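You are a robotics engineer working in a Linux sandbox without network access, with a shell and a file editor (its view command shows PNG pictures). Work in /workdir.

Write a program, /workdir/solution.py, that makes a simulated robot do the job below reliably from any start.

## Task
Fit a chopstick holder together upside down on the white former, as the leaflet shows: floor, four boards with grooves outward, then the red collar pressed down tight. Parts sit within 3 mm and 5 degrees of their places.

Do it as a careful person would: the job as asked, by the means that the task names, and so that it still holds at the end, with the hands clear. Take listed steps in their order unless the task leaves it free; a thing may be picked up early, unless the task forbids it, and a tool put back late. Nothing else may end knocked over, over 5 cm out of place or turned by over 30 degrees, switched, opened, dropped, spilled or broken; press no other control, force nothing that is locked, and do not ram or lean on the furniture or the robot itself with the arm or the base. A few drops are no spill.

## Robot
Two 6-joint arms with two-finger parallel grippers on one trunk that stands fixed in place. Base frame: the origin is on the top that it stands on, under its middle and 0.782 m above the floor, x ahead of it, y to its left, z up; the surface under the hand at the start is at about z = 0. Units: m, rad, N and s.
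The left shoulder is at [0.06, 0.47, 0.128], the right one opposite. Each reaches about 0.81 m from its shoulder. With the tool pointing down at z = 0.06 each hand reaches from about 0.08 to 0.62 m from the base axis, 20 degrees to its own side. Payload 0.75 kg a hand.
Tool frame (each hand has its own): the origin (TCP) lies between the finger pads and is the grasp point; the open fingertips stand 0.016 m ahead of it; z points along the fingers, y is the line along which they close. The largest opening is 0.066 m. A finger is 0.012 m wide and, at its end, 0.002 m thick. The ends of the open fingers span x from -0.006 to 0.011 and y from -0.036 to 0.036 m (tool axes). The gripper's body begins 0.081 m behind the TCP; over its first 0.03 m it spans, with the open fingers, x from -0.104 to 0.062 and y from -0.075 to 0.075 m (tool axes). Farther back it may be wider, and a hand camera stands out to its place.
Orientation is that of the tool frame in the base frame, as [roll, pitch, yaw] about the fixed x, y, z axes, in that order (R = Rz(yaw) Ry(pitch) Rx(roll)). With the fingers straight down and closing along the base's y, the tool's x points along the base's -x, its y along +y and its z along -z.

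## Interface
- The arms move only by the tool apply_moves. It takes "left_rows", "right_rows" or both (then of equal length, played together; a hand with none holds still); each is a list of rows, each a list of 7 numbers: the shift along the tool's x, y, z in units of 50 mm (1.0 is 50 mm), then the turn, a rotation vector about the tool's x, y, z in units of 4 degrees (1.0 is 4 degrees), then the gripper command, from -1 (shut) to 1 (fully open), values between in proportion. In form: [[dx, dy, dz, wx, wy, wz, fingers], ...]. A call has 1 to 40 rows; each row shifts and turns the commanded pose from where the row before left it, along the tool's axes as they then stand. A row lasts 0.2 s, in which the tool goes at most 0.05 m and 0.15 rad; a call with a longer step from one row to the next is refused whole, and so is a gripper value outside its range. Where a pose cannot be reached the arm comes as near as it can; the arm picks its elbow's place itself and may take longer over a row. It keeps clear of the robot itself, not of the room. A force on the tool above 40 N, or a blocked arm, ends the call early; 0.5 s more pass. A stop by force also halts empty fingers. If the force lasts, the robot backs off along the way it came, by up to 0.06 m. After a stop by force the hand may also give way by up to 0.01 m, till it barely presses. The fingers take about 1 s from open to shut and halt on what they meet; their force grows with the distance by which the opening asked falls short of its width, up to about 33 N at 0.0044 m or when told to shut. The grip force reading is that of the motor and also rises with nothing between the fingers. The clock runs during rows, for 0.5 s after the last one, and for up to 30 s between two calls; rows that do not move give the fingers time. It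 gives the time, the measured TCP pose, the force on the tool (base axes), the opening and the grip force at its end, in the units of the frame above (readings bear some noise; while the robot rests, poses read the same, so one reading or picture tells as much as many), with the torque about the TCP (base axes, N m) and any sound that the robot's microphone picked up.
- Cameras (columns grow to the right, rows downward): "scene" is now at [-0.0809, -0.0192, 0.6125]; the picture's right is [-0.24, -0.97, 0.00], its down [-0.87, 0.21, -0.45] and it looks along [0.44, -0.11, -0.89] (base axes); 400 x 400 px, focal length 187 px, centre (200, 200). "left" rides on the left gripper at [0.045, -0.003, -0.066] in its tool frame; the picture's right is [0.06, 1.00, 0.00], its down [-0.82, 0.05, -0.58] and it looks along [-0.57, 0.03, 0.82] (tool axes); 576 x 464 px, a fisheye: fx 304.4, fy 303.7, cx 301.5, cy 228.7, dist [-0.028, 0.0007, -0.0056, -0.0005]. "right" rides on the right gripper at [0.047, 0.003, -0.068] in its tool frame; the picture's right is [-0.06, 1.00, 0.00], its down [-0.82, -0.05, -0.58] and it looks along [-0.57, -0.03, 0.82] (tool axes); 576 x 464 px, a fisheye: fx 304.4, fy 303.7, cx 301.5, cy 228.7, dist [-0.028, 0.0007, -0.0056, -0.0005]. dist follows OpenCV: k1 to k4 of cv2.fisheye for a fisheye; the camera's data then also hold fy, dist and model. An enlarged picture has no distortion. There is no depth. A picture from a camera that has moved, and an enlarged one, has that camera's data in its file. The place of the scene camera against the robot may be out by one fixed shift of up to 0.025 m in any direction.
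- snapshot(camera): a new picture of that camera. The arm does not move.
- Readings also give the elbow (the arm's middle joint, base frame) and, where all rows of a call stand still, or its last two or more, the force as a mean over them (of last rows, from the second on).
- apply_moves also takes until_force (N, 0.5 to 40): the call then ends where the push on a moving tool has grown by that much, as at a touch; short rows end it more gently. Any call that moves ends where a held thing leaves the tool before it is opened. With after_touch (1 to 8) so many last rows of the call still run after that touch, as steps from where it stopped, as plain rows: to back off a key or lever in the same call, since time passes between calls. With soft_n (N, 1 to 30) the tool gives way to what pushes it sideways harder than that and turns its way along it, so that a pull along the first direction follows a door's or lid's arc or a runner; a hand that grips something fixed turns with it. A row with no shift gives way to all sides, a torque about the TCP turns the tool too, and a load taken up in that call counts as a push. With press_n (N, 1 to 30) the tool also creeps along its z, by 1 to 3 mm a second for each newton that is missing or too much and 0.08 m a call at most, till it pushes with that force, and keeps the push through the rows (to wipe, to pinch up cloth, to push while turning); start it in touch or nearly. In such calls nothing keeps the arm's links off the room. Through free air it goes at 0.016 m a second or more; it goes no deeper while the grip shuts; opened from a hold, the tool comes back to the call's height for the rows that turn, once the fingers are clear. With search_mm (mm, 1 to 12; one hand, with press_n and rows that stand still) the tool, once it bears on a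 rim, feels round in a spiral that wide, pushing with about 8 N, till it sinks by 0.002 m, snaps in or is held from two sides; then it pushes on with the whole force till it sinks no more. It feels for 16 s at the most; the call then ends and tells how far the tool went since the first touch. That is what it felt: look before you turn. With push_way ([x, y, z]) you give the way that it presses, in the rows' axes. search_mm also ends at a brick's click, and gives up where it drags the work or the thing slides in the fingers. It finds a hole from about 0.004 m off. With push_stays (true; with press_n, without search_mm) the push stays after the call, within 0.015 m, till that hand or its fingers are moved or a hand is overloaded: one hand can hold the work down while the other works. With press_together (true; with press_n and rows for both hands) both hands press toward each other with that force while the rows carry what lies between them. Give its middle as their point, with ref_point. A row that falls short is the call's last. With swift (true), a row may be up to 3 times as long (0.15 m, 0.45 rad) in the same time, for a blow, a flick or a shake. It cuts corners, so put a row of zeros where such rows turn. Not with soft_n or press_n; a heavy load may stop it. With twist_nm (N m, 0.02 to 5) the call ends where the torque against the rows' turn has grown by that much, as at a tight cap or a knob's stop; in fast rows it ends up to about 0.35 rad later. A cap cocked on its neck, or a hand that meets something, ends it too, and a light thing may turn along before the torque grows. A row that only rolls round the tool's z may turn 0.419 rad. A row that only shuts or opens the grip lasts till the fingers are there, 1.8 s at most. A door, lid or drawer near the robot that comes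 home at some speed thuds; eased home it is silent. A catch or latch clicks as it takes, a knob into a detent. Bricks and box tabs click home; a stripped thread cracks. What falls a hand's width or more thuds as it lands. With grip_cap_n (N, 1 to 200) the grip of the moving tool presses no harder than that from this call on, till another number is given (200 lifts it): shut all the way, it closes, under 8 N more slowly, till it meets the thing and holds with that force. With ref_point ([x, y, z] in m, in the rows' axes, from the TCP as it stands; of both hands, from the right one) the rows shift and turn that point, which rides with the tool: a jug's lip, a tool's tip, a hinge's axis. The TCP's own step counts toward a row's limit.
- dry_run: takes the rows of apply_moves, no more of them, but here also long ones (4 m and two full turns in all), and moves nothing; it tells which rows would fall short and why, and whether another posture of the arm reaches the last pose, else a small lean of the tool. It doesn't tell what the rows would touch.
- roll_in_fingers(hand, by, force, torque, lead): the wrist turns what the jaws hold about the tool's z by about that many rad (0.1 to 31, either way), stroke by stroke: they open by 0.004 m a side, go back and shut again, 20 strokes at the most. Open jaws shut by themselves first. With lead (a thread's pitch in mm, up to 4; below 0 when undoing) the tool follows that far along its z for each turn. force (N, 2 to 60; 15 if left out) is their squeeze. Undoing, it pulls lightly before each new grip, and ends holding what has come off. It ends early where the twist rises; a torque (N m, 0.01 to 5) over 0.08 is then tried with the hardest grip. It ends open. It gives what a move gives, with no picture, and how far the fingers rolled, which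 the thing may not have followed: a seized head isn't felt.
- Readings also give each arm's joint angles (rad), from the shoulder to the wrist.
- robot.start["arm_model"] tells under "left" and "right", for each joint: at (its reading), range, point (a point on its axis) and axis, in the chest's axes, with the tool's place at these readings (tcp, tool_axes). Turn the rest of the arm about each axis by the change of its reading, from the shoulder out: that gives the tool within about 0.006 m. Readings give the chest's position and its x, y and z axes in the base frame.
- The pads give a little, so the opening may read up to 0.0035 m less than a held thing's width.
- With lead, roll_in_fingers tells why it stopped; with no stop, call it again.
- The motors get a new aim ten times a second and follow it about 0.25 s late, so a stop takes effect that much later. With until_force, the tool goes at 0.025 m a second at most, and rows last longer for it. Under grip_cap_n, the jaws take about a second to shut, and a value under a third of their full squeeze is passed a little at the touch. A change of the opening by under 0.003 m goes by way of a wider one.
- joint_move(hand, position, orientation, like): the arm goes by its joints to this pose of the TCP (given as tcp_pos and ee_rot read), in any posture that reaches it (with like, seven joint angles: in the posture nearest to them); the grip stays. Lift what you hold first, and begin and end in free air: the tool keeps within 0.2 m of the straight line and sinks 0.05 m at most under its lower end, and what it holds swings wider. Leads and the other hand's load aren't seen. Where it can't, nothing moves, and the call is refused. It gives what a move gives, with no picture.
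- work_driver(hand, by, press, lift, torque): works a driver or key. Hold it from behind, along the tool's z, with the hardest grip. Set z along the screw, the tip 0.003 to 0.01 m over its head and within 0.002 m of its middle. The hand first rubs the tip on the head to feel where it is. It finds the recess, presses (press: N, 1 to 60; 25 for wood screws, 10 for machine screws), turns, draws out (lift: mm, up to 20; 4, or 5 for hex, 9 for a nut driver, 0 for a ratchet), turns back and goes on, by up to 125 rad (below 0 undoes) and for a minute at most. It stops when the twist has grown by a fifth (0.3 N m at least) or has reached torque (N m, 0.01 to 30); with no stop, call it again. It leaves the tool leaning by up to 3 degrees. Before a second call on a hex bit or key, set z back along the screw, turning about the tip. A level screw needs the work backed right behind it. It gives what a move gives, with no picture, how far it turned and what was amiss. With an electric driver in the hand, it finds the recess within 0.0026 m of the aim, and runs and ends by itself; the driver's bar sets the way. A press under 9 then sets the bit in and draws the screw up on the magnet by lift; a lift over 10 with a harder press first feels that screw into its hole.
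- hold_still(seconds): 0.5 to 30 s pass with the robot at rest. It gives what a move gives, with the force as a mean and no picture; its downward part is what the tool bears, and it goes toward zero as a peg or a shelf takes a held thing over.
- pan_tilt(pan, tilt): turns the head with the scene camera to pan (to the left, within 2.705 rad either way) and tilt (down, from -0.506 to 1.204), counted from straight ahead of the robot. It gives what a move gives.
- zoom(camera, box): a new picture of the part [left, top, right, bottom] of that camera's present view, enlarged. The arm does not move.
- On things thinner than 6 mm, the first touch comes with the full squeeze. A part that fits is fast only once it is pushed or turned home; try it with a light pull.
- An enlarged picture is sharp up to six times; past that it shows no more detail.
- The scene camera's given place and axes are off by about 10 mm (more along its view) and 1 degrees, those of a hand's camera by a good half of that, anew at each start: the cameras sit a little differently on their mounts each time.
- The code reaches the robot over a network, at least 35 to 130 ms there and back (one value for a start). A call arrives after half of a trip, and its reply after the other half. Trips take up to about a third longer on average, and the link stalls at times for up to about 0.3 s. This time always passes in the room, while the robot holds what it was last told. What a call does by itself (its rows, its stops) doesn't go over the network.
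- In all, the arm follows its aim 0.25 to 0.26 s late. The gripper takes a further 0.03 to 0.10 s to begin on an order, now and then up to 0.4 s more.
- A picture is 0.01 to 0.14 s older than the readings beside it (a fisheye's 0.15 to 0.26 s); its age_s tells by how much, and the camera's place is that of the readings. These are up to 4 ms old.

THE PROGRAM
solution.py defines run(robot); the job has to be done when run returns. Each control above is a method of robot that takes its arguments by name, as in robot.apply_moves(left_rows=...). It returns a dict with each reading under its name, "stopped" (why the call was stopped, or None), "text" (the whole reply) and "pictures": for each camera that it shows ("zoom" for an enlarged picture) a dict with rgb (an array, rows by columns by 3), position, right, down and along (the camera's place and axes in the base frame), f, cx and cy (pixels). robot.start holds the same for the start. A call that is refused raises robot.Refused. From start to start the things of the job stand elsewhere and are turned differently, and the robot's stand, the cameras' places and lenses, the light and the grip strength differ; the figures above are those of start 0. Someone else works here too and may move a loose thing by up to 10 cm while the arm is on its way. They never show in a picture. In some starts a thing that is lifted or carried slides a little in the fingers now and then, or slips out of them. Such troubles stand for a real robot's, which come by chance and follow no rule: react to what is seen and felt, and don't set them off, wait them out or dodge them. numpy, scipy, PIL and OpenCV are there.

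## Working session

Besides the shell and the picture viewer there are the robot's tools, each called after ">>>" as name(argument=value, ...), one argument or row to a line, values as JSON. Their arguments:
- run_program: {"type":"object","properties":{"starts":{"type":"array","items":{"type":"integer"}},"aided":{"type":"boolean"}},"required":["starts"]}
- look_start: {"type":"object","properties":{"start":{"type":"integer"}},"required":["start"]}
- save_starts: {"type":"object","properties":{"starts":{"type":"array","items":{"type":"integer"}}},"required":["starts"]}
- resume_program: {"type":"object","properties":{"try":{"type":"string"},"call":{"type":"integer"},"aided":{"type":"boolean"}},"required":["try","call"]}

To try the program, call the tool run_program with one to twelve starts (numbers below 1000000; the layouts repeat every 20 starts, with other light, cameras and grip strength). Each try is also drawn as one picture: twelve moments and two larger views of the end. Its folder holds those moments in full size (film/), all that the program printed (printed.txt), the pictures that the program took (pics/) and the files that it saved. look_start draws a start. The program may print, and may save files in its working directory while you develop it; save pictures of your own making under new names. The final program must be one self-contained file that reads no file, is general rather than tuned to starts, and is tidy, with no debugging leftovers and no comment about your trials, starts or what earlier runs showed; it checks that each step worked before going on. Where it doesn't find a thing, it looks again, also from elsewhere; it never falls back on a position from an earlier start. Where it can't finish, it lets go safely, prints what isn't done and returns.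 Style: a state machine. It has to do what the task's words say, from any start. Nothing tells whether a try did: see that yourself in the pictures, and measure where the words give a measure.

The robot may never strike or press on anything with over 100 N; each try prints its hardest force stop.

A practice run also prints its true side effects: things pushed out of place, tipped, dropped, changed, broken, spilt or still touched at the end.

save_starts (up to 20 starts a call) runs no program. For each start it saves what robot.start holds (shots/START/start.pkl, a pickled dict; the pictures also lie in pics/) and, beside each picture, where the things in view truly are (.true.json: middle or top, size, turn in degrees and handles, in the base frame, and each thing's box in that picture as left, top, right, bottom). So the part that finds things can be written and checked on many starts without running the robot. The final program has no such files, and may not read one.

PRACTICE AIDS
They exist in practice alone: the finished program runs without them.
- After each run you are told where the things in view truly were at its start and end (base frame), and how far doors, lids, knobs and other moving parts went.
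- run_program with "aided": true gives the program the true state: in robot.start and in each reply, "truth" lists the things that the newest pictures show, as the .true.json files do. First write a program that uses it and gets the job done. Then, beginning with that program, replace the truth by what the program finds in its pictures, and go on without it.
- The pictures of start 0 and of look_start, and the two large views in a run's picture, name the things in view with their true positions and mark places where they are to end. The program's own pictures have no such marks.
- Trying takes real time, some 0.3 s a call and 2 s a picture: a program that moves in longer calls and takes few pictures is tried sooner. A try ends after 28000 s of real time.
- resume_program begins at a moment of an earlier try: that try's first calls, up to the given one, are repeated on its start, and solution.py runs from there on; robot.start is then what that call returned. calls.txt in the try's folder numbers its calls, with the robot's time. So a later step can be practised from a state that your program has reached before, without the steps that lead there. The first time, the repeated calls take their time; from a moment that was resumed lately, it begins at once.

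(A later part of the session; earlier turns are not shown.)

>>> run_program(
  starts=[812,813,814,815,816,817,818,819],
)

```text
start 812: the program ran to its end; ended at 603 s after 393 calls; force stops 0; side effects: none; picture: runs/050_start812/film.png
truly, at the start (base frame, m): narrow side board middle [0.214, 0.17, 0.068], turned -90.0 degrees; narrow side board middle [0.355, -0.295, 0.068], turned -89.0 degrees; wide side board middle [0.374, 0.171, 0.068], turned -90.0 degrees; wide side board middle [0.294, 0.171, 0.068], turned -90.0 degrees; floor piece middle [0.24, 0.075, 0.028], turned -90.0 degrees; clamping collar middle [0.122, -0.278, 0.016], turned -174.0 degrees; rough wooden holder middle [0.32, 0.34, 0.032], turned -162.0 degrees; gluing former middle [0.275, -0.1, 0.06], turned -90.0 degrees; rough wooden holder middle [0.235, 0.32, 0.032], turned -160.0 degrees; rough wooden holder middle [0.405, 0.365, 0.032], turned -157.0 degrees; holder leaflet middle [0.566, -0.026, 0.133], turned -87.0 degrees; rough wooden holder middle [0.53, 0.3, 0.059], turned -62.0 degrees; rough wooden holder middle [0.3, 0.49, 0.032], turned -110.0 degrees; parts board middle [0.29, 0.126, 0.014], turned -90.0 degrees; wood chip middle [0.49, 0.444, 0.004], turned 108.0 degrees; wood chip middle [0.475, 0.5, 0.003], turned 134.0 degrees
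truly, at the end (base frame, m): narrow side board middle [0.275, -0.071, 0.073], turned 180.0 degrees; narrow side board middle [0.275, -0.129, 0.073], turned 0.0 degrees; wide side board middle [0.304, -0.1, 0.073], turned 90.0 degrees; wide side board middle [0.246, -0.1, 0.073], turned -90.0 degrees; floor piece middle [0.275, -0.1, 0.116], turned -90.0 degrees; clamping collar middle [0.275, -0.1, 0.071], turned -90.0 degrees; grinder switch middle [0.398, -0.546, 0.068], slid to -0.0 (shut 0.0, open 0.012); rough wooden holder middle [0.32, 0.34, 0.032], turned -162.0 degrees; rough wooden holder middle [0.3, 0.49, 0.032], turned -110.0 degrees; speed dial middle [0.289, -0.568, 0.025], turned to 90.0 degrees (shut 0.0, open 180.0); rough wooden holder middle [0.235, 0.32, 0.032], turned -160.0 degrees; angle grinder middle [0.364, -0.537, 0.034], turned -4.0 degrees; rough wooden holder middle [0.405, 0.365, 0.032], turned -157.0 degrees; sanding pad middle [0.485, -0.483, 0.049], turned to -0.0 degrees (shut 0.0, open 360.0); mounted sanding disc middle [0.485, -0.472, 0.05], turned -4.0 degrees; parts board middle [0.271, -0.331, 0.014], turned -89.0 degrees
truly, parts that move: grinder switch slides from 0 (shut) to 12 (open) mm: -0 at the start, -0 to -0 on the way, -0 at the end; sanding pad turns from 0 (shut) to 360 (open) degrees: -0 at the start, -0 to -0 on the way, -0 at the end; speed dial turns from 0 (shut) to 180 (open) degrees: 90 at the start, 90 to 90 on the way, 90 at the end
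The holder is fitted together.

start 813: the program ran to its end; ended at 643 s after 436 calls; force stops 0; side effects: none; picture: runs/050_start813/film.png
truly, at the start (base frame, m): narrow side board middle [0.285, 0.118, 0.068], turned -95.0 degrees; narrow side board middle [0.432, -0.316, 0.068], turned -92.0 degrees; wide side board middle [0.444, 0.103, 0.068], turned -95.0 degrees; wide side board middle [0.364, 0.111, 0.068], turned -95.0 degrees; floor piece middle [0.301, 0.021, 0.028], turned -95.0 degrees; clamping collar middle [0.274, -0.418, 0.018], turned -17.0 degrees; gluing former middle [0.325, -0.15, 0.06], turned -90.0 degrees; parts board middle [0.355, 0.066, 0.014], turned -95.0 degrees; rough wooden holder middle [0.285, 0.27, 0.032], turned -160.0 degrees; rough wooden holder middle [0.37, 0.29, 0.032], turned -162.0 degrees; rough wooden holder middle [0.455, 0.315, 0.032], turned -157.0 degrees; holder leaflet middle [0.612, -0.098, 0.133], turned -89.0 degrees; parts board middle [0.346, -0.347, 0.014], turned -92.0 degrees; rough wooden holder middle [0.58, 0.25, 0.059], turned -62.0 degrees; rough wooden holder middle [0.525, -0.381, 0.059], turned -82.0 degrees; rough wooden holder middle [0.35, 0.44, 0.032], turned -110.0 degrees
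truly, at the end (base frame, m): narrow side board middle [0.325, -0.121, 0.073], turned 180.0 degrees; narrow side board middle [0.325, -0.179, 0.073], turned 0.0 degrees; wide side board middle [0.354, -0.15, 0.073], turned 90.0 degrees; wide side board middle [0.296, -0.15, 0.073], turned -90.0 degrees; floor piece middle [0.325, -0.15, 0.116], turned -90.0 degrees; clamping collar middle [0.325, -0.15, 0.071], turned 90.0 degrees; rough wooden holder middle [0.35, 0.44, 0.032], turned -110.0 degrees; rough wooden holder middle [0.285, 0.27, 0.032], turned -160.0 degrees; grinder switch middle [0.448, -0.596, 0.068], slid to -0.0 (shut 0.0, open 0.012); speed dial middle [0.339, -0.618, 0.025], turned to 90.0 degrees (shut 0.0, open 180.0); rough wooden holder middle [0.37, 0.29, 0.032], turned -162.0 degrees; angle grinder middle [0.414, -0.587, 0.034], turned -4.0 degrees; hand brush middle [0.32, 0.63, 0.039], turned -82.0 degrees; parts board middle [0.346, -0.348, 0.014], turned -92.0 degrees; rough wooden holder middle [0.455, 0.315, 0.032], turned -157.0 degrees; mounted sanding disc middle [0.535, -0.522, 0.05], turned -4.0 degrees
truly, parts that move: grinder switch slides from 0 (shut) to 12 (open) mm: -0 at the start, -0 to -0 on the way, -0 at the end; sanding pad turns from 0 (shut) to 360 (open) degrees: -0 at the start, -0 to -0 on the way, -0 at the end; speed dial turns from 0 (shut) to 180 (open) degrees: 90 at the start, 90 to 90 on the way, 90 at the end
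The holder is fitted together.

start 814: the program ran to its end; ended at 664 s after 451 calls; force stops 0; side effects: none; picture: runs/050_start814/film.png
truly, at the start (base frame, m): narrow side board middle [0.252, 0.145, 0.068], turned -91.0 degrees; narrow side board middle [0.383, -0.263, 0.068], turned -90.0 degrees; wide side board middle [0.412, 0.142, 0.068], turned -91.0 degrees; wide side board middle [0.332, 0.144, 0.068], turned -91.0 degrees; floor piece middle [0.276, 0.05, 0.028], turned -91.0 degrees; clamping collar middle [0.175, -0.264, 0.018], turned -83.0 degrees; gluing former middle [0.275, -0.1, 0.06], turned -90.0 degrees; parts board middle [0.327, 0.099, 0.014], turned -91.0 degrees; rough wooden holder middle [0.235, 0.32, 0.032], turned -160.0 degrees; rough wooden holder middle [0.32, 0.34, 0.032], turned -162.0 degrees; holder leaflet middle [0.57, -0.015, 0.133], turned -92.0 degrees; rough wooden holder middle [0.405, 0.365, 0.032], turned -157.0 degrees; parts board middle [0.299, -0.298, 0.014], turned -90.0 degrees; rough wooden holder middle [0.53, 0.3, 0.059], turned -62.0 degrees; rough wooden holder middle [0.475, -0.331, 0.059], turned -82.0 degrees; rough wooden holder middle [0.3, 0.49, 0.032], turned -110.0 degrees
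truly, at the end (base frame, m): narrow side board middle [0.275, -0.071, 0.073], turned 180.0 degrees; narrow side board middle [0.275, -0.129, 0.073], turned 0.0 degrees; wide side board middle [0.304, -0.1, 0.073], turned 90.0 degrees; wide side board middle [0.246, -0.1, 0.073], turned -90.0 degrees; floor piece middle [0.275, -0.1, 0.116], turned -90.0 degrees; clamping collar middle [0.275, -0.1, 0.071], turned -90.0 degrees; grinder switch middle [0.398, -0.546, 0.068], slid to -0.0 (shut 0.0, open 0.012); rough wooden holder middle [0.32, 0.34, 0.032], turned -162.0 degrees; speed dial middle [0.289, -0.568, 0.025], turned to 90.0 degrees (shut 0.0, open 180.0); rough wooden holder middle [0.235, 0.32, 0.032], turned -160.0 degrees; angle grinder middle [0.364, -0.537, 0.034], turned -4.0 degrees; rough wooden holder middle [0.3, 0.49, 0.032], turned -110.0 degrees; rough wooden holder middle [0.405, 0.365, 0.032], turned -157.0 degrees; sanding pad middle [0.485, -0.483, 0.049], turned to -0.0 degrees (shut 0.0, open 360.0); mounted sanding disc middle [0.485, -0.472, 0.05], turned -4.0 degrees; hand brush middle [0.27, 0.68, 0.039], turned -82.0 degrees
truly, parts that move: grinder switch slides from 0 (shut) to 12 (open) mm: -0 at the start, -0 to -0 on the way, -0 at the end; sanding pad turns from 0 (shut) to 360 (open) degrees: -0 at the start, -0 to -0 on the way, -0 at the end; speed dial turns from 0 (shut) to 180 (open) degrees: 90 at the start, 90 to 90 on the way, 90 at the end
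The holder is fitted together.

start 815: the program ran to its end; ended at 748 s after 510 calls; force stops 0; side effects: none; picture: runs/050_start815/film.png
truly, at the start (base frame, m): narrow side board middle [0.258, 0.145, 0.068], turned -89.0 degrees; narrow side board middle [0.372, -0.289, 0.068], turned -88.0 degrees; wide side board middle [0.418, 0.147, 0.068], turned -89.0 degrees; wide side board middle [0.338, 0.146, 0.068], turned -89.0 degrees; floor piece middle [0.284, 0.05, 0.028], turned -89.0 degrees; clamping collar middle [0.217, -0.362, 0.018], turned 78.0 degrees; gluing former middle [0.325, -0.1, 0.06], turned -90.0 degrees; rough wooden holder middle [0.285, 0.32, 0.032], turned -160.0 degrees; rough wooden holder middle [0.37, 0.34, 0.032], turned -162.0 degrees; parts board middle [0.334, 0.101, 0.014], turned -89.0 degrees; rough wooden holder middle [0.455, 0.365, 0.032], turned -157.0 degrees; holder leaflet middle [0.616, -0.056, 0.133], turned -94.0 degrees; rough wooden holder middle [0.58, 0.3, 0.059], turned -62.0 degrees; rough wooden holder middle [0.35, 0.49, 0.032], turned -110.0 degrees; parts board middle [0.289, -0.328, 0.014], turned -88.0 degrees; rough wooden holder middle [0.525, -0.331, 0.059], turned -82.0 degrees
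truly, at the end (base frame, m): narrow side board middle [0.325, -0.071, 0.073], turned 180.0 degrees; narrow side board middle [0.325, -0.129, 0.073], turned 0.0 degrees; wide side board middle [0.354, -0.1, 0.073], turned 90.0 degrees; wide side board middle [0.296, -0.1, 0.073], turned -90.0 degrees; floor piece middle [0.325, -0.1, 0.116], turned -90.0 degrees; clamping collar middle [0.325, -0.1, 0.071], turned 90.0 degrees; grinder switch middle [0.448, -0.546, 0.068], slid to -0.0 (shut 0.0, open 0.012); rough wooden holder middle [0.285, 0.32, 0.032], turned -160.0 degrees; speed dial middle [0.339, -0.568, 0.025], turned to 90.0 degrees (shut 0.0, open 180.0); rough wooden holder middle [0.35, 0.49, 0.032], turned -110.0 degrees; rough wooden holder middle [0.37, 0.34, 0.032], turned -162.0 degrees; angle grinder middle [0.414, -0.537, 0.034], turned -4.0 degrees; rough wooden holder middle [0.455, 0.365, 0.032], turned -157.0 degrees; parts board middle [0.289, -0.328, 0.014], turned -88.0 degrees; sanding pad middle [0.535, -0.483, 0.049], turned to -0.0 degrees (shut 0.0, open 360.0); mounted sanding disc middle [0.535, -0.472, 0.05], turned -4.0 degrees
truly, parts that move: grinder switch slides from 0 (shut) to 12 (open) mm: -0 at the start, -0 to -0 on the way, -0 at the end; sanding pad turns from 0 (shut) to 360 (open) degrees: -0 at the start, -0 to -0 on the way, -0 at the end; speed dial turns from 0 (shut) to 180 (open) degrees: 90 at the start, 90 to 90 on the way, 90 at the end
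Trouble in PICK: the part is not where it was
The holder is fitted together.

start 816: the program ran to its end; ended at 795 s after 592 calls; force stops 0; side effects: none; picture: runs/050_start816/film.png
truly, at the start (base frame, m): narrow side board middle [0.243, 0.083, 0.068], turned -88.0 degrees; narrow side board middle [0.42, -0.333, 0.068], turned -90.0 degrees; wide side board middle [0.402, 0.088, 0.068], turned -88.0 degrees; wide side board middle [0.323, 0.085, 0.068], turned -88.0 degrees; floor piece middle [0.271, -0.012, 0.028], turned -88.0 degrees; clamping collar middle [0.22, -0.373, 0.018], turned 108.0 degrees; gluing former middle [0.325, -0.15, 0.06], turned -90.0 degrees; rough wooden holder middle [0.285, 0.27, 0.032], turned -160.0 degrees; parts board middle [0.319, 0.04, 0.014], turned -88.0 degrees; rough wooden holder middle [0.37, 0.29, 0.032], turned -162.0 degrees; rough wooden holder middle [0.455, 0.315, 0.032], turned -157.0 degrees; holder leaflet middle [0.6, -0.107, 0.133], turned -86.0 degrees; rough wooden holder middle [0.58, 0.25, 0.059], turned -62.0 degrees; parts board middle [0.335, -0.368, 0.014], turned -90.0 degrees; rough wooden holder middle [0.35, 0.44, 0.032], turned -110.0 degrees; rough wooden holder middle [0.525, -0.381, 0.059], turned -82.0 degrees
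truly, at the end (base frame, m): narrow side board middle [0.325, -0.121, 0.073], turned 180.0 degrees; narrow side board middle [0.325, -0.179, 0.073], turned 0.0 degrees; wide side board middle [0.354, -0.15, 0.073], turned 90.0 degrees; wide side board middle [0.296, -0.15, 0.073], turned -90.0 degrees; floor piece middle [0.325, -0.15, 0.116], turned -90.0 degrees; clamping collar middle [0.325, -0.15, 0.071], turned 90.0 degrees; rough wooden holder middle [0.35, 0.44, 0.032], turned -110.0 degrees; grinder switch middle [0.448, -0.596, 0.068], slid to -0.0 (shut 0.0, open 0.012); rough wooden holder middle [0.285, 0.27, 0.032], turned -160.0 degrees; speed dial middle [0.339, -0.618, 0.025], turned to 90.0 degrees (shut 0.0, open 180.0); rough wooden holder middle [0.37, 0.29, 0.032], turned -162.0 degrees; angle grinder middle [0.414, -0.587, 0.034], turned -4.0 degrees; hand brush middle [0.32, 0.63, 0.039], turned -82.0 degrees; parts board middle [0.335, -0.368, 0.014], turned -90.0 degrees; rough wooden holder middle [0.455, 0.315, 0.032], turned -157.0 degrees; mounted sanding disc middle [0.535, -0.522, 0.05], turned -4.0 degrees
truly, parts that move: grinder switch slides from 0 (shut) to 12 (open) mm: -0 at the start, -0 to -0 on the way, -0 at the end; sanding pad turns from 0 (shut) to 360 (open) degrees: -0 at the start, -0 to -0 on the way, -0 at the end; speed dial turns from 0 (shut) to 180 (open) degrees: 90 at the start, 90 to 90 on the way, 90 at the end
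Trouble in PLACE_BOARD: stopped in row 7 (right hand): the held thing left the tool; the commanded pose is now the measured one
The holder is fitted together.

start 817: the program ran to its end; ended at 686 s after 447 calls; force stops 0; side effects: none; picture: runs/050_start817/film.png
truly, at the start (base frame, m): narrow side board middle [0.303, 0.099, 0.068], turned -86.0 degrees; narrow side board middle [0.402, -0.343, 0.068], turned -93.0 degrees; wide side board middle [0.463, 0.109, 0.068], turned -86.0 degrees; wide side board middle [0.383, 0.104, 0.068], turned -86.0 degrees; floor piece middle [0.334, 0.006, 0.028], turned -86.0 degrees; clamping collar middle [0.222, -0.385, 0.018], turned 121.0 degrees; gluing former middle [0.325, -0.15, 0.06], turned -90.0 degrees; rough wooden holder middle [0.285, 0.27, 0.032], turned -160.0 degrees; rough wooden holder middle [0.37, 0.29, 0.032], turned -162.0 degrees; parts board middle [0.381, 0.059, 0.014], turned -86.0 degrees; rough wooden holder middle [0.455, 0.315, 0.032], turned -157.0 degrees; holder leaflet middle [0.623, -0.06, 0.133], turned -90.0 degrees; rough wooden holder middle [0.58, 0.25, 0.059], turned -62.0 degrees; rough wooden holder middle [0.35, 0.44, 0.032], turned -110.0 degrees; parts board middle [0.316, -0.374, 0.014], turned -93.0 degrees; rough wooden holder middle [0.525, -0.381, 0.059], turned -82.0 degrees
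truly, at the end (base frame, m): narrow side board middle [0.325, -0.121, 0.073], turned 180.0 degrees; narrow side board middle [0.325, -0.179, 0.073], turned 0.0 degrees; wide side board middle [0.354, -0.15, 0.073], turned 90.0 degrees; wide side board middle [0.296, -0.15, 0.073], turned -90.0 degrees; floor piece middle [0.325, -0.15, 0.116], turned -90.0 degrees; clamping collar middle [0.325, -0.15, 0.07], turned 90.0 degrees; rough wooden holder middle [0.35, 0.44, 0.032], turned -110.0 degrees; grinder switch middle [0.448, -0.596, 0.068], slid to -0.0 (shut 0.0, open 0.012); speed dial middle [0.339, -0.618, 0.025], turned to 90.0 degrees (shut 0.0, open 180.0); rough wooden holder middle [0.285, 0.27, 0.032], turned -160.0 degrees; rough wooden holder middle [0.37, 0.29, 0.032], turned -162.0 degrees; angle grinder middle [0.414, -0.587, 0.034], turned -4.0 degrees; hand brush middle [0.32, 0.63, 0.039], turned -82.0 degrees; parts board middle [0.316, -0.374, 0.014], turned -93.0 degrees; rough wooden holder middle [0.455, 0.315, 0.032], turned -157.0 degrees; mounted sanding disc middle [0.535, -0.522, 0.05], turned -4.0 degrees
truly, parts that move: grinder switch slides from 0 (shut) to 12 (open) mm: -0 at the start, -0 to -0 on the way, -0 at the end; sanding pad turns from 0 (shut) to 360 (open) degrees: -0 at the start, -0 to -0 on the way, -0 at the end; speed dial turns from 0 (shut) to 180 (open) degrees: 90 at the start, 90 to 90 on the way, 90 at the end
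Trouble in PLACE_COLLAR: stopped in row 5 (right hand): the held thing left the tool; the commanded pose is now the measured one
The holder is fitted together.

start 818: the program ran to its end; ended at 715 s after 466 calls; force stops 0; side effects: none; picture: runs/050_start818/film.png
truly, at the start (base frame, m): narrow side board middle [0.234, 0.161, 0.068], turned -93.0 degrees; narrow side board middle [0.357, -0.299, 0.068], turned -98.0 degrees; wide side board middle [0.394, 0.153, 0.068], turned -93.0 degrees; wide side board middle [0.314, 0.157, 0.068], turned -93.0 degrees; floor piece middle [0.254, 0.065, 0.028], turned -93.0 degrees; clamping collar middle [0.165, -0.304, 0.018], turned 28.0 degrees; gluing former middle [0.275, -0.1, 0.06], turned -90.0 degrees; rough wooden holder middle [0.32, 0.34, 0.032], turned -162.0 degrees; rough wooden holder middle [0.405, 0.365, 0.032], turned -157.0 degrees; rough wooden holder middle [0.53, 0.3, 0.059], turned -62.0 degrees; rough wooden holder middle [0.235, 0.32, 0.032], turned -160.0 degrees; holder leaflet middle [0.565, -0.035, 0.133], turned -89.0 degrees; parts board middle [0.307, 0.112, 0.014], turned -93.0 degrees; rough wooden holder middle [0.475, -0.331, 0.059], turned -82.0 degrees; rough wooden holder middle [0.3, 0.49, 0.032], turned -110.0 degrees; wood chip middle [0.49, 0.444, 0.004], turned 108.0 degrees
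truly, at the end (base frame, m): narrow side board middle [0.275, -0.071, 0.073], turned 180.0 degrees; narrow side board middle [0.275, -0.129, 0.073], turned 0.0 degrees; wide side board middle [0.304, -0.1, 0.073], turned 90.0 degrees; wide side board middle [0.246, -0.1, 0.073], turned -90.0 degrees; floor piece middle [0.275, -0.1, 0.116], turned -90.0 degrees; clamping collar middle [0.275, -0.1, 0.071], turned -90.0 degrees; grinder switch middle [0.398, -0.546, 0.068], slid to -0.0 (shut 0.0, open 0.012); rough wooden holder middle [0.32, 0.34, 0.032], turned -162.0 degrees; rough wooden holder middle [0.235, 0.32, 0.032], turned -160.0 degrees; angle grinder middle [0.364, -0.537, 0.034], turned -4.0 degrees; rough wooden holder middle [0.3, 0.49, 0.032], turned -110.0 degrees; speed dial middle [0.289, -0.568, 0.025], turned to 90.0 degrees (shut 0.0, open 180.0); rough wooden holder middle [0.405, 0.365, 0.032], turned -157.0 degrees; sanding pad middle [0.485, -0.483, 0.049], turned to -0.0 degrees (shut 0.0, open 360.0); mounted sanding disc middle [0.485, -0.472, 0.05], turned -4.0 degrees; rough wooden holder middle [0.475, -0.331, 0.059], turned -82.0 degrees
truly, parts that move: grinder switch slides from 0 (shut) to 12 (open) mm: -0 at the start, -0 to -0 on the way, -0 at the end; sanding pad turns from 0 (shut) to 360 (open) degrees: -0 at the start, -0 to -0 on the way, -0 at the end; speed dial turns from 0 (shut) to 180 (open) degrees: 90 at the start, 90 to 90 on the way, 90 at the end
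The holder is fitted together.

start 819: the program ran to its end; ended at 665 s after 425 calls; force stops 0; side effects: none; picture: runs/050_start819/film.png
truly, at the start (base frame, m): narrow side board middle [0.304, 0.053, 0.068], turned -93.0 degrees; narrow side board middle [0.426, -0.359, 0.068], turned -87.0 degrees; wide side board middle [0.464, 0.043, 0.068], turned -93.0 degrees; wide side board middle [0.384, 0.048, 0.068], turned -93.0 degrees; floor piece middle [0.324, -0.044, 0.028], turned -93.0 degrees; clamping collar middle [0.264, -0.466, 0.018], turned -124.0 degrees; gluing former middle [0.325, -0.2, 0.06], turned -90.0 degrees; rough wooden holder middle [0.285, 0.22, 0.032], turned -160.0 degrees; rough wooden holder middle [0.37, 0.24, 0.032], turned -162.0 degrees; parts board middle [0.377, 0.003, 0.014], turned -93.0 degrees; rough wooden holder middle [0.455, 0.265, 0.032], turned -157.0 degrees; parts board middle [0.343, -0.398, 0.014], turned -87.0 degrees; rough wooden holder middle [0.58, 0.2, 0.059], turned -62.0 degrees; holder leaflet middle [0.624, -0.148, 0.133], turned -92.0 degrees; rough wooden holder middle [0.525, -0.431, 0.059], turned -82.0 degrees; rough wooden holder middle [0.35, 0.39, 0.032], turned -110.0 degrees
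truly, at the end (base frame, m): narrow side board middle [0.325, -0.171, 0.073], turned 180.0 degrees; narrow side board middle [0.325, -0.229, 0.073], turned 0.0 degrees; wide side board middle [0.354, -0.2, 0.073], turned 90.0 degrees; wide side board middle [0.296, -0.2, 0.073], turned -90.0 degrees; floor piece middle [0.325, -0.2, 0.116], turned -90.0 degrees; clamping collar middle [0.325, -0.2, 0.071], turned 90.0 degrees; rough wooden holder middle [0.35, 0.39, 0.032], turned -110.0 degrees; hand brush middle [0.32, 0.58, 0.039], turned -82.0 degrees; parts board middle [0.343, -0.398, 0.014], turned -87.0 degrees; rough wooden holder middle [0.285, 0.22, 0.032], turned -160.0 degrees; speed dial middle [0.339, -0.668, 0.025], turned to 90.0 degrees (shut 0.0, open 180.0); rough wooden holder middle [0.37, 0.24, 0.032], turned -162.0 degrees; angle grinder middle [0.414, -0.637, 0.034], turned -4.0 degrees; rough wooden holder middle [0.525, -0.431, 0.059], turned -82.0 degrees; mounted sanding disc middle [0.535, -0.572, 0.05], turned -4.0 degrees; sanding pad middle [0.535, -0.583, 0.049], turned to -0.0 degrees (shut 0.0, open 360.0)
truly, parts that move: grinder switch slides from 0 (shut) to 12 (open) mm: -0 at the start, -0 to -0 on the way, -0 at the end; sanding pad turns from 0 (shut) to 360 (open) degrees: -0 at the start, -0 to -0 on the way, -0 at the end; speed dial turns from 0 (shut) to 180 (open) degrees: 90 at the start, 90 to 90 on the way, 90 at the end
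The holder is fitted together.
```

View /workdir/runs/050_start816/film.png

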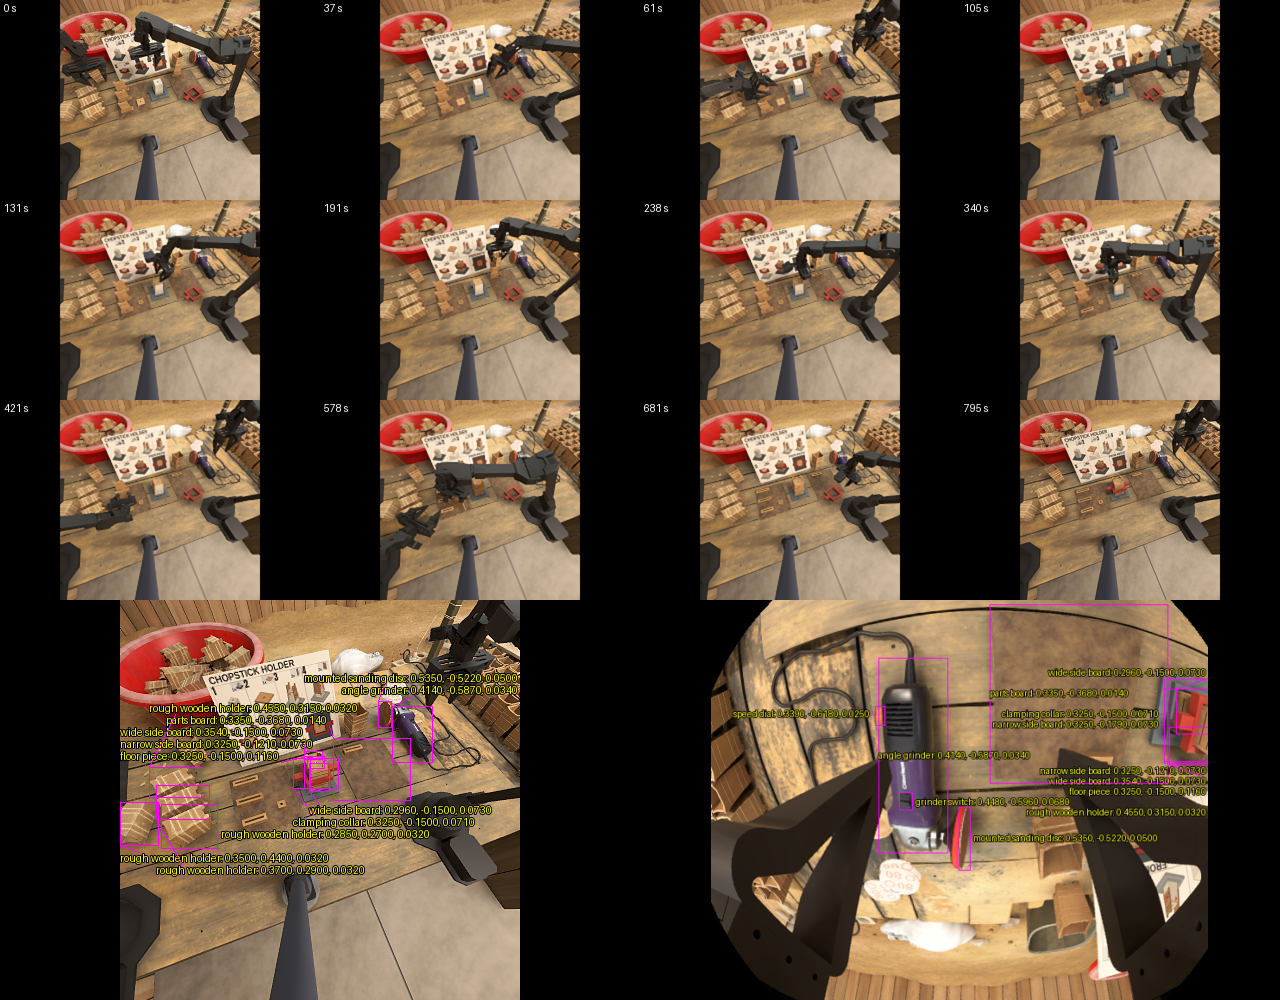

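```bash
cd /workdir; for s in 815 816 817; do echo == $s; cat runs/050_start$s/printed.txt | tail -5; ls runs/050_start$s; done
```

```text
== 815
Trouble in PICK: the part is not where it was
The holder is fitted together.
calls.txt
film
film.png
pics
printed.txt
solution.py
== 816
Trouble in PLACE_BOARD: stopped in row 7 (right hand): the held thing left the tool; the commanded pose is now the measured one
The holder is fitted together.
calls.txt
film
film.png
pics
printed.txt
solution.py
== 817
Trouble in PLACE_COLLAR: stopped in row 5 (right hand): the held thing left the tool; the commanded pose is now the measured one
The holder is fitted together.
calls.txt
film
film.png
pics
printed.txt
solution.py
```

```bash
cd /workdir && for s in 815 816 817; do echo == $s; grep -n -i "left the tool\|thud\|stopped" runs/050_start$s/calls.txt | cut -c1-260 | head; head -3 runs/050_start$s/calls.txt | cut -c1-250; ls runs/050_start$s/pics | wc -l; ls runs/050_start$s/pics | tail -3; done; cat dev/show.py | head -30
```

```text
== 815
1 0.8 s joint_move
2 3.0 s apply_moves
3 3.8 s joint_move
284
555_zoom.png
558_zoom.json
558_zoom.png
== 816
1 0.8 s joint_move
2 3.4 s apply_moves
3 4.1 s joint_move
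426
638_zoom.png
641_zoom.json
641_zoom.png
== 817
1 0.8 s joint_move
2 3.4 s apply_moves
3 4.2 s joint_move
254
490_zoom.png
494_zoom.json
494_zoom.png
"""show.py RUN idx-expr cols size : pictures with fitted (green) and expected (red) edges"""
import sys; sys.path.insert(0,'/workdir/dev')
from lib import *
log=load(sys.argv[1]); idx=list(eval(sys.argv[2])); ims=[]; labs=[]
for i in idx:
    e=log[i]; v=view_of(e); im=cv2.resize(v.rgb,None,fx=2,fy=2,interpolation=cv2.INTER_CUBIC); lab=f"{i%len(log)} {e['cam']} {e['tag']}"
    bestf={}
    for f in e['fits']:
        if f['shape']!='fingers' and f['support']>=bestf.get(f['shape'],f)['support']: bestf[f['shape']]=f
    for f in bestf.values():
        v.pose=f['pose']; v.masked=np.unpackbits(f['mask'])[:v.masked.size].reshape(v.masked.shape)
        oth=[(globals()[n],T) for n,T in f['others'] if n!='fingers']
        if len(sys.argv)<=5: draw(v,globals()[f['shape']],f['in_camera'],oth,im,col=(0,255,255) if f['shape']=='FORMER' else (0,255,0),most=120)
        lab+=' %.2f'%f['support']
    ims.append(im); labs.append(lab)
mont(ims,int(sys.argv[3]),int(sys.argv[4]),labels=labs)
```

```bash
cd /workdir && for s in 815 816 817; do echo == $s; ls runs/050_start$s/pics/*.png | sed 's/.*\///; s/.png//' | tr '\n' ' '; echo; done
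```

```text
== 815
000_left 000_right 000_scene 006_zoom 007_zoom 010_zoom 014_zoom 018_zoom 023_zoom 026_zoom 030_zoom 038_zoom 041_zoom 045_zoom 051_zoom 056_zoom 057_zoom 058_zoom 059_zoom 060_zoom 061_zoom 062_zoom 063_zoom 064_zoom 065_zoom 067_zoom 068_zoom 069_zoom 070_zoom 071_zoom 072_zoom 073_zoom 074_zoom 075_zoom 076_zoom 081_zoom 089_zoom 092_zoom 096_zoom 100_zoom 106_zoom 108_zoom 115_zoom 119_zoom 122_zoom 128_zoom 131_zoom 136_zoom 138_zoom 145_zoom 148_zoom 152_zoom 159_zoom 172_zoom 179_zoom 183_zoom 186_zoom 189_zoom 193_zoom 196_zoom 199_zoom 204_zoom 214_zoom 218_zoom 220_zoom 233_zoom 241_zoom 245_zoom 247_zoom 253_zoom 264_zoom 270_zoom 273_zoom 277_zoom 280_zoom 283_zoom 286_zoom 293_zoom 295_zoom 305_zoom 309_zoom 311_zoom 321_zoom 323_zoom 326_zoom 332_zoom 345_zoom 357_zoom 362_zoom 366_zoom 368_zoom 371_zoom 374_zoom 377_zoom 381_zoom 383_zoom 393_zoom 399_zoom 401_zoom 410_zoom 414_zoom 416_zoom 424_zoom 431_zoom 437_zoom 449_zoom 452_zoom 455_zoom 461_zoom 462_zoom 466_zoom 469_zoom 470_zoom 471_zoom 472_zoom 475_zoom 479_zoom 483_zoom 487_zoom 491_zoom 494_zoom 500_zoom 502_zoom 504_zoom 506_zoom 513_zoom 517_zoom 520_zoom 523_zoom 527_zoom 530_zoom 532_zoom 534_zoom 536_zoom 538_zoom 540_zoom 542_zoom 544_zoom 549_zoom 552_zoom 555_zoom 558_zoom 
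== 816
000_left 000_right 000_scene 006_zoom 007_zoom 010_zoom 014_zoom 018_zoom 023_zoom 026_zoom 030_zoom 038_zoom 041_zoom 045_zoom 050_zoom 055_zoom 056_zoom 057_zoom 058_zoom 059_zoom 060_zoom 061_zoom 062_zoom 063_zoom 064_zoom 065_zoom 067_zoom 068_zoom 069_zoom 070_zoom 071_zoom 072_zoom 073_zoom 074_zoom 075_zoom 077_zoom 081_zoom 085_zoom 091_zoom 095_zoom 099_zoom 102_zoom 112_zoom 114_zoom 121_zoom 125_zoom 129_zoom 135_zoom 138_zoom 146_zoom 147_zoom 151_zoom 154_zoom 157_zoom 161_zoom 162_zoom 163_zoom 164_zoom 165_zoom 166_zoom 167_zoom 168_zoom 169_zoom 170_zoom 171_zoom 172_zoom 173_zoom 174_zoom 175_zoom 176_zoom 177_zoom 178_zoom 182_zoom 184_zoom 186_zoom 189_zoom 194_zoom 196_zoom 202_zoom 204_zoom 209_zoom 213_zoom 216_zoom 227_zoom 231_zoom 234_zoom 237_zoom 238_zoom 239_zoom 240_zoom 241_zoom 242_zoom 243_zoom 244_zoom 245_zoom 246_zoom 247_zoom 248_zoom 249_zoom 250_zoom 251_zoom 252_zoom 256_zoom 261_zoom 265_zoom 268_zoom 271_zoom 274_zoom 278_zoom 284_zoom 294_zoom 298_zoom 300_zoom 306_zoom 311_zoom 313_zoom 320_zoom 326_zoom 330_zoom 333_zoom 347_zoom 350_zoom 353_zoom 356_zoom 357_zoom 358_zoom 359_zoom 361_zoom 362_zoom 363_zoom 364_zoom 367_zoom 370_zoom 372_zoom 376_zoom 379_zoom 382_zoom 386_zoom 389_zoom 399_zoom 403_zoom 405_zoom 411_zoom 413_zoom 415_zoom 421_zoom 424_zoom 427_zoom 440_zoom 444_zoom 447_zoom 450_zoom 451_zoom 452_zoom 453_zoom 454_zoom 455_zoom 456_zoom 459_zoom 463_zoom 468_zoom 471_zoom 474_zoom 477_zoom 480_zoom 482_zoom 492_zoom 497_zoom 499_zoom 504_zoom 508_zoom 510_zoom 515_zoom 518_zoom 521_zoom 533_zoom 536_zoom 539_zoom 542_zoom 543_zoom 544_zoom 545_zoom 546_zoom 550_zoom 554_zoom 557_zoom 560_zoom 564_zoom 568_zoom 571_zoom 577_zoom 579_zoom 581_zoom 583_zoom 591_zoom 594_zoom 597_zoom 600_zoom 606_zoom 609_zoom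 611_zoom 613_zoom 616_zoom 618_zoom 620_zoom 622_zoom 624_zoom 626_zoom 628_zoom 632_zoom 635_zoom 638_zoom 641_zoom 
== 817
000_left 000_right 000_scene 006_zoom 007_zoom 010_zoom 014_zoom 018_zoom 023_zoom 026_zoom 031_zoom 038_zoom 041_zoom 045_zoom 051_zoom 056_zoom 057_zoom 058_zoom 059_zoom 060_zoom 061_zoom 062_zoom 063_zoom 064_zoom 065_zoom 066_zoom 068_zoom 069_zoom 070_zoom 071_zoom 072_zoom 073_zoom 074_zoom 075_zoom 076_zoom 081_zoom 091_zoom 097_zoom 100_zoom 105_zoom 113_zoom 115_zoom 122_zoom 126_zoom 129_zoom 131_zoom 135_zoom 140_zoom 142_zoom 146_zoom 152_zoom 154_zoom 162_zoom 168_zoom 183_zoom 189_zoom 191_zoom 193_zoom 196_zoom 200_zoom 203_zoom 206_zoom 212_zoom 222_zoom 226_zoom 228_zoom 237_zoom 239_zoom 245_zoom 251_zoom 256_zoom 261_zoom 264_zoom 267_zoom 270_zoom 275_zoom 278_zoom 288_zoom 292_zoom 294_zoom 305_zoom 307_zoom 313_zoom 327_zoom 339_zoom 345_zoom 349_zoom 354_zoom 357_zoom 360_zoom 363_zoom 367_zoom 369_zoom 378_zoom 384_zoom 386_zoom 389_zoom 391_zoom 397_zoom 411_zoom 414_zoom 416_zoom 418_zoom 422_zoom 428_zoom 429_zoom 432_zoom 435_zoom 438_zoom 442_zoom 443_zoom 444_zoom 445_zoom 448_zoom 451_zoom 453_zoom 456_zoom 460_zoom 464_zoom 471_zoom 473_zoom 475_zoom 477_zoom 484_zoom 487_zoom 490_zoom 494_zoom 
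```

View /workdir/runs/050_start817/film.png

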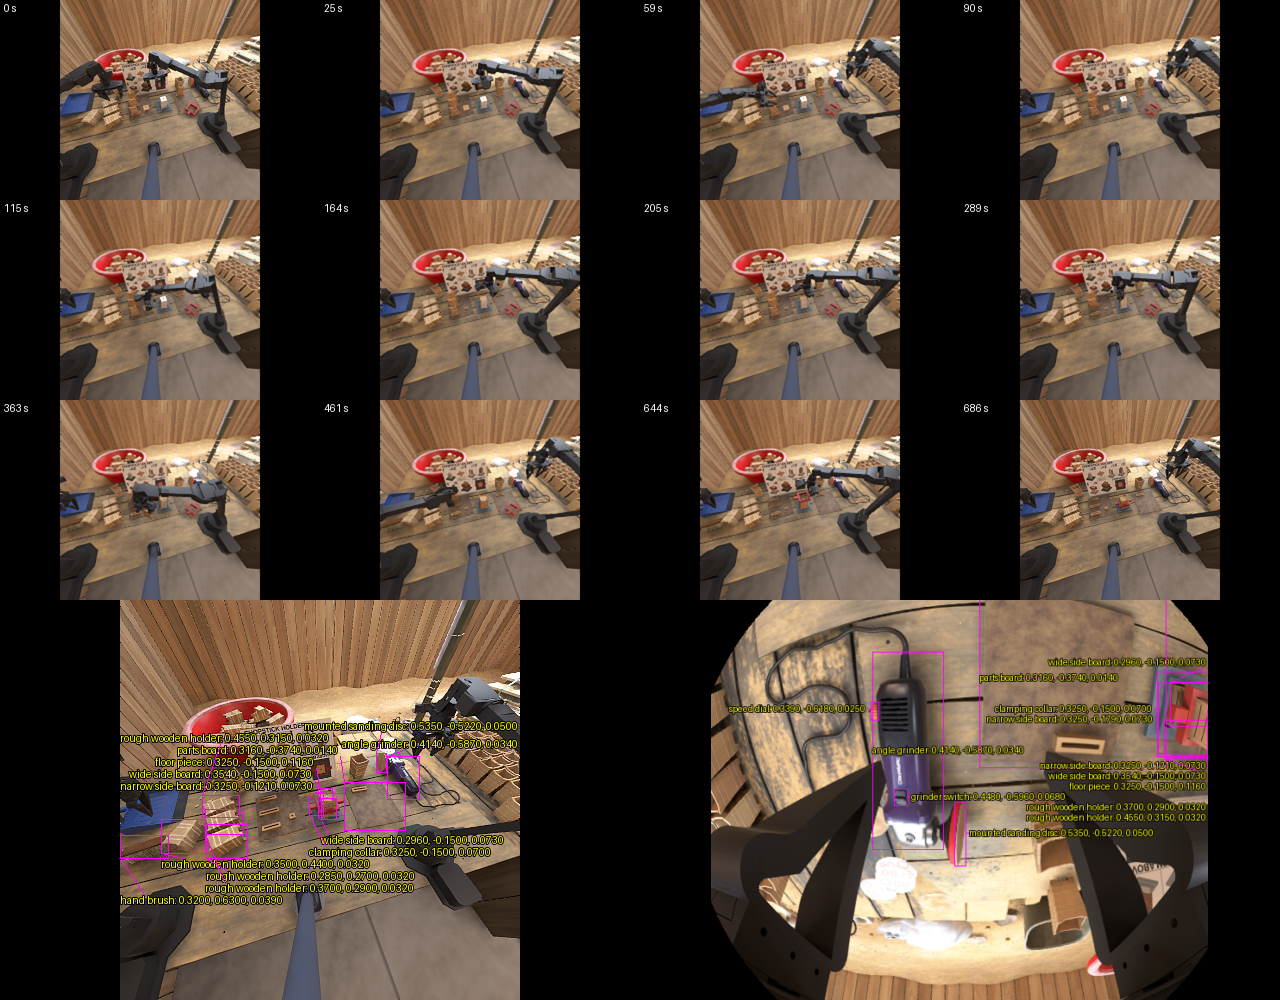

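```bash
cd /workdir && cat > /tmp/mm.py <<'E'
import sys,cv2,numpy as np
run=sys.argv[1]; idx=eval(sys.argv[2]); cols=int(sys.argv[3]); sz=int(sys.argv[4])
ims=[]
for i in idx:
    im=cv2.imread(f'/workdir/runs/{run}/pics/{i:03d}_zoom.png')
    if im is None: continue
    im=cv2.resize(im,(sz,sz),interpolation=cv2.INTER_AREA); cv2.putText(im,str(i),(4,18),0,0.6,(0,255,255),2); ims.append(im)
while len(ims)%cols: ims.append(np.zeros((sz,sz,3),np.uint8))
cv2.imwrite('/tmp/m.png',np.vstack([np.hstack(ims[i:i+cols]) for i in range(0,len(ims),cols)]))
E
python3 /tmp/mm.py 050_start816 "[129,135,138,146,147,151,154,157,161,162,182,184,186,189,194,196,202,204,209,213]" 5 280; grep -n "def survey" -A45 solution.py | head -120
```

```text
1631:    def survey(self):
1632-        """Find the loose parts; if one that is needed next is missing, look for it from near by."""
1633-        needed = [step.kind for step in self.steps if step.seen is None]
1634-        self.park(*self.arms)
1635-        self.last_views = [self.rig.look("scene", spot, 0.31) for spot in BENCH_SPOTS]
1636-        self.first_views = self.first_views or self.last_views
1637-        self.loose = []
1638-        for kind, view in product(dict.fromkeys(needed), self.last_views):
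1639-            if len(self.found(kind)) < needed.count(kind):
1640-                self.search_trays(kind, view)
1641-        if len(self.found(needed[0])) < needed.count(needed[0]):
1642-            self.search_bench(needed[0])
1643-        if not self.found(needed[0]):
1644-            self.doubted, self.dropped = [], False
1645-            raise Trouble(f"the {self.step.name} is not to be seen", weight=5)
1646-        return State.PICK
1647-
1648-    def pick(self):
1649-        parts = self.found(self.step.kind)
1650-        if not parts:
1651-            return State.SURVEY
1652-        parts = [part for part in parts if part.odd] or parts
1653-        way = self.way_to_take(parts)
1654-        hopeless = way and parts[0].odd and len(self.failed + self.pushed) > 1 and any(self.failures(*way))
1655-        if not way or hopeless and any(self.ways_to_push(parts[0])):
1656-            return State.PUSH_FREE
1657-        part, hold, T = way
1658-        arm, others = self.rig.arms[hold.hand], self.obstacles(part)
1659-        self.failed.append(T @ hold.tool)
1660-        self.park(self.other(arm))
1661-        part.pose, self.lost_at = T, T[:2, 3]
1662-        self.doubted.append(T)
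1663-        as_expected = self.hover(arm, part, hold, others)
1664-        self.doubted = []
1665-        if not as_expected:
1666-            return State.PICK
1667-        self.take(arm, part, hold, others)
1668-        self.loose.remove(part)
1669-        self.failed, self.pushed, self.retries = [], [], 0
1670-        arm.rise(0.045, 8 * MM)
1671-        self.measure_load(arm)
1672-        return self.next_for_load(arm)
1673-
1674-    def push_free(self):
1675-        """Tip or slide a part that no hand can grip toward open space, with shut fingertips."""
1676-        ways = list(self.ways_to_push(max(self.found(self.step.kind), key=lambda part: part.odd)))
```

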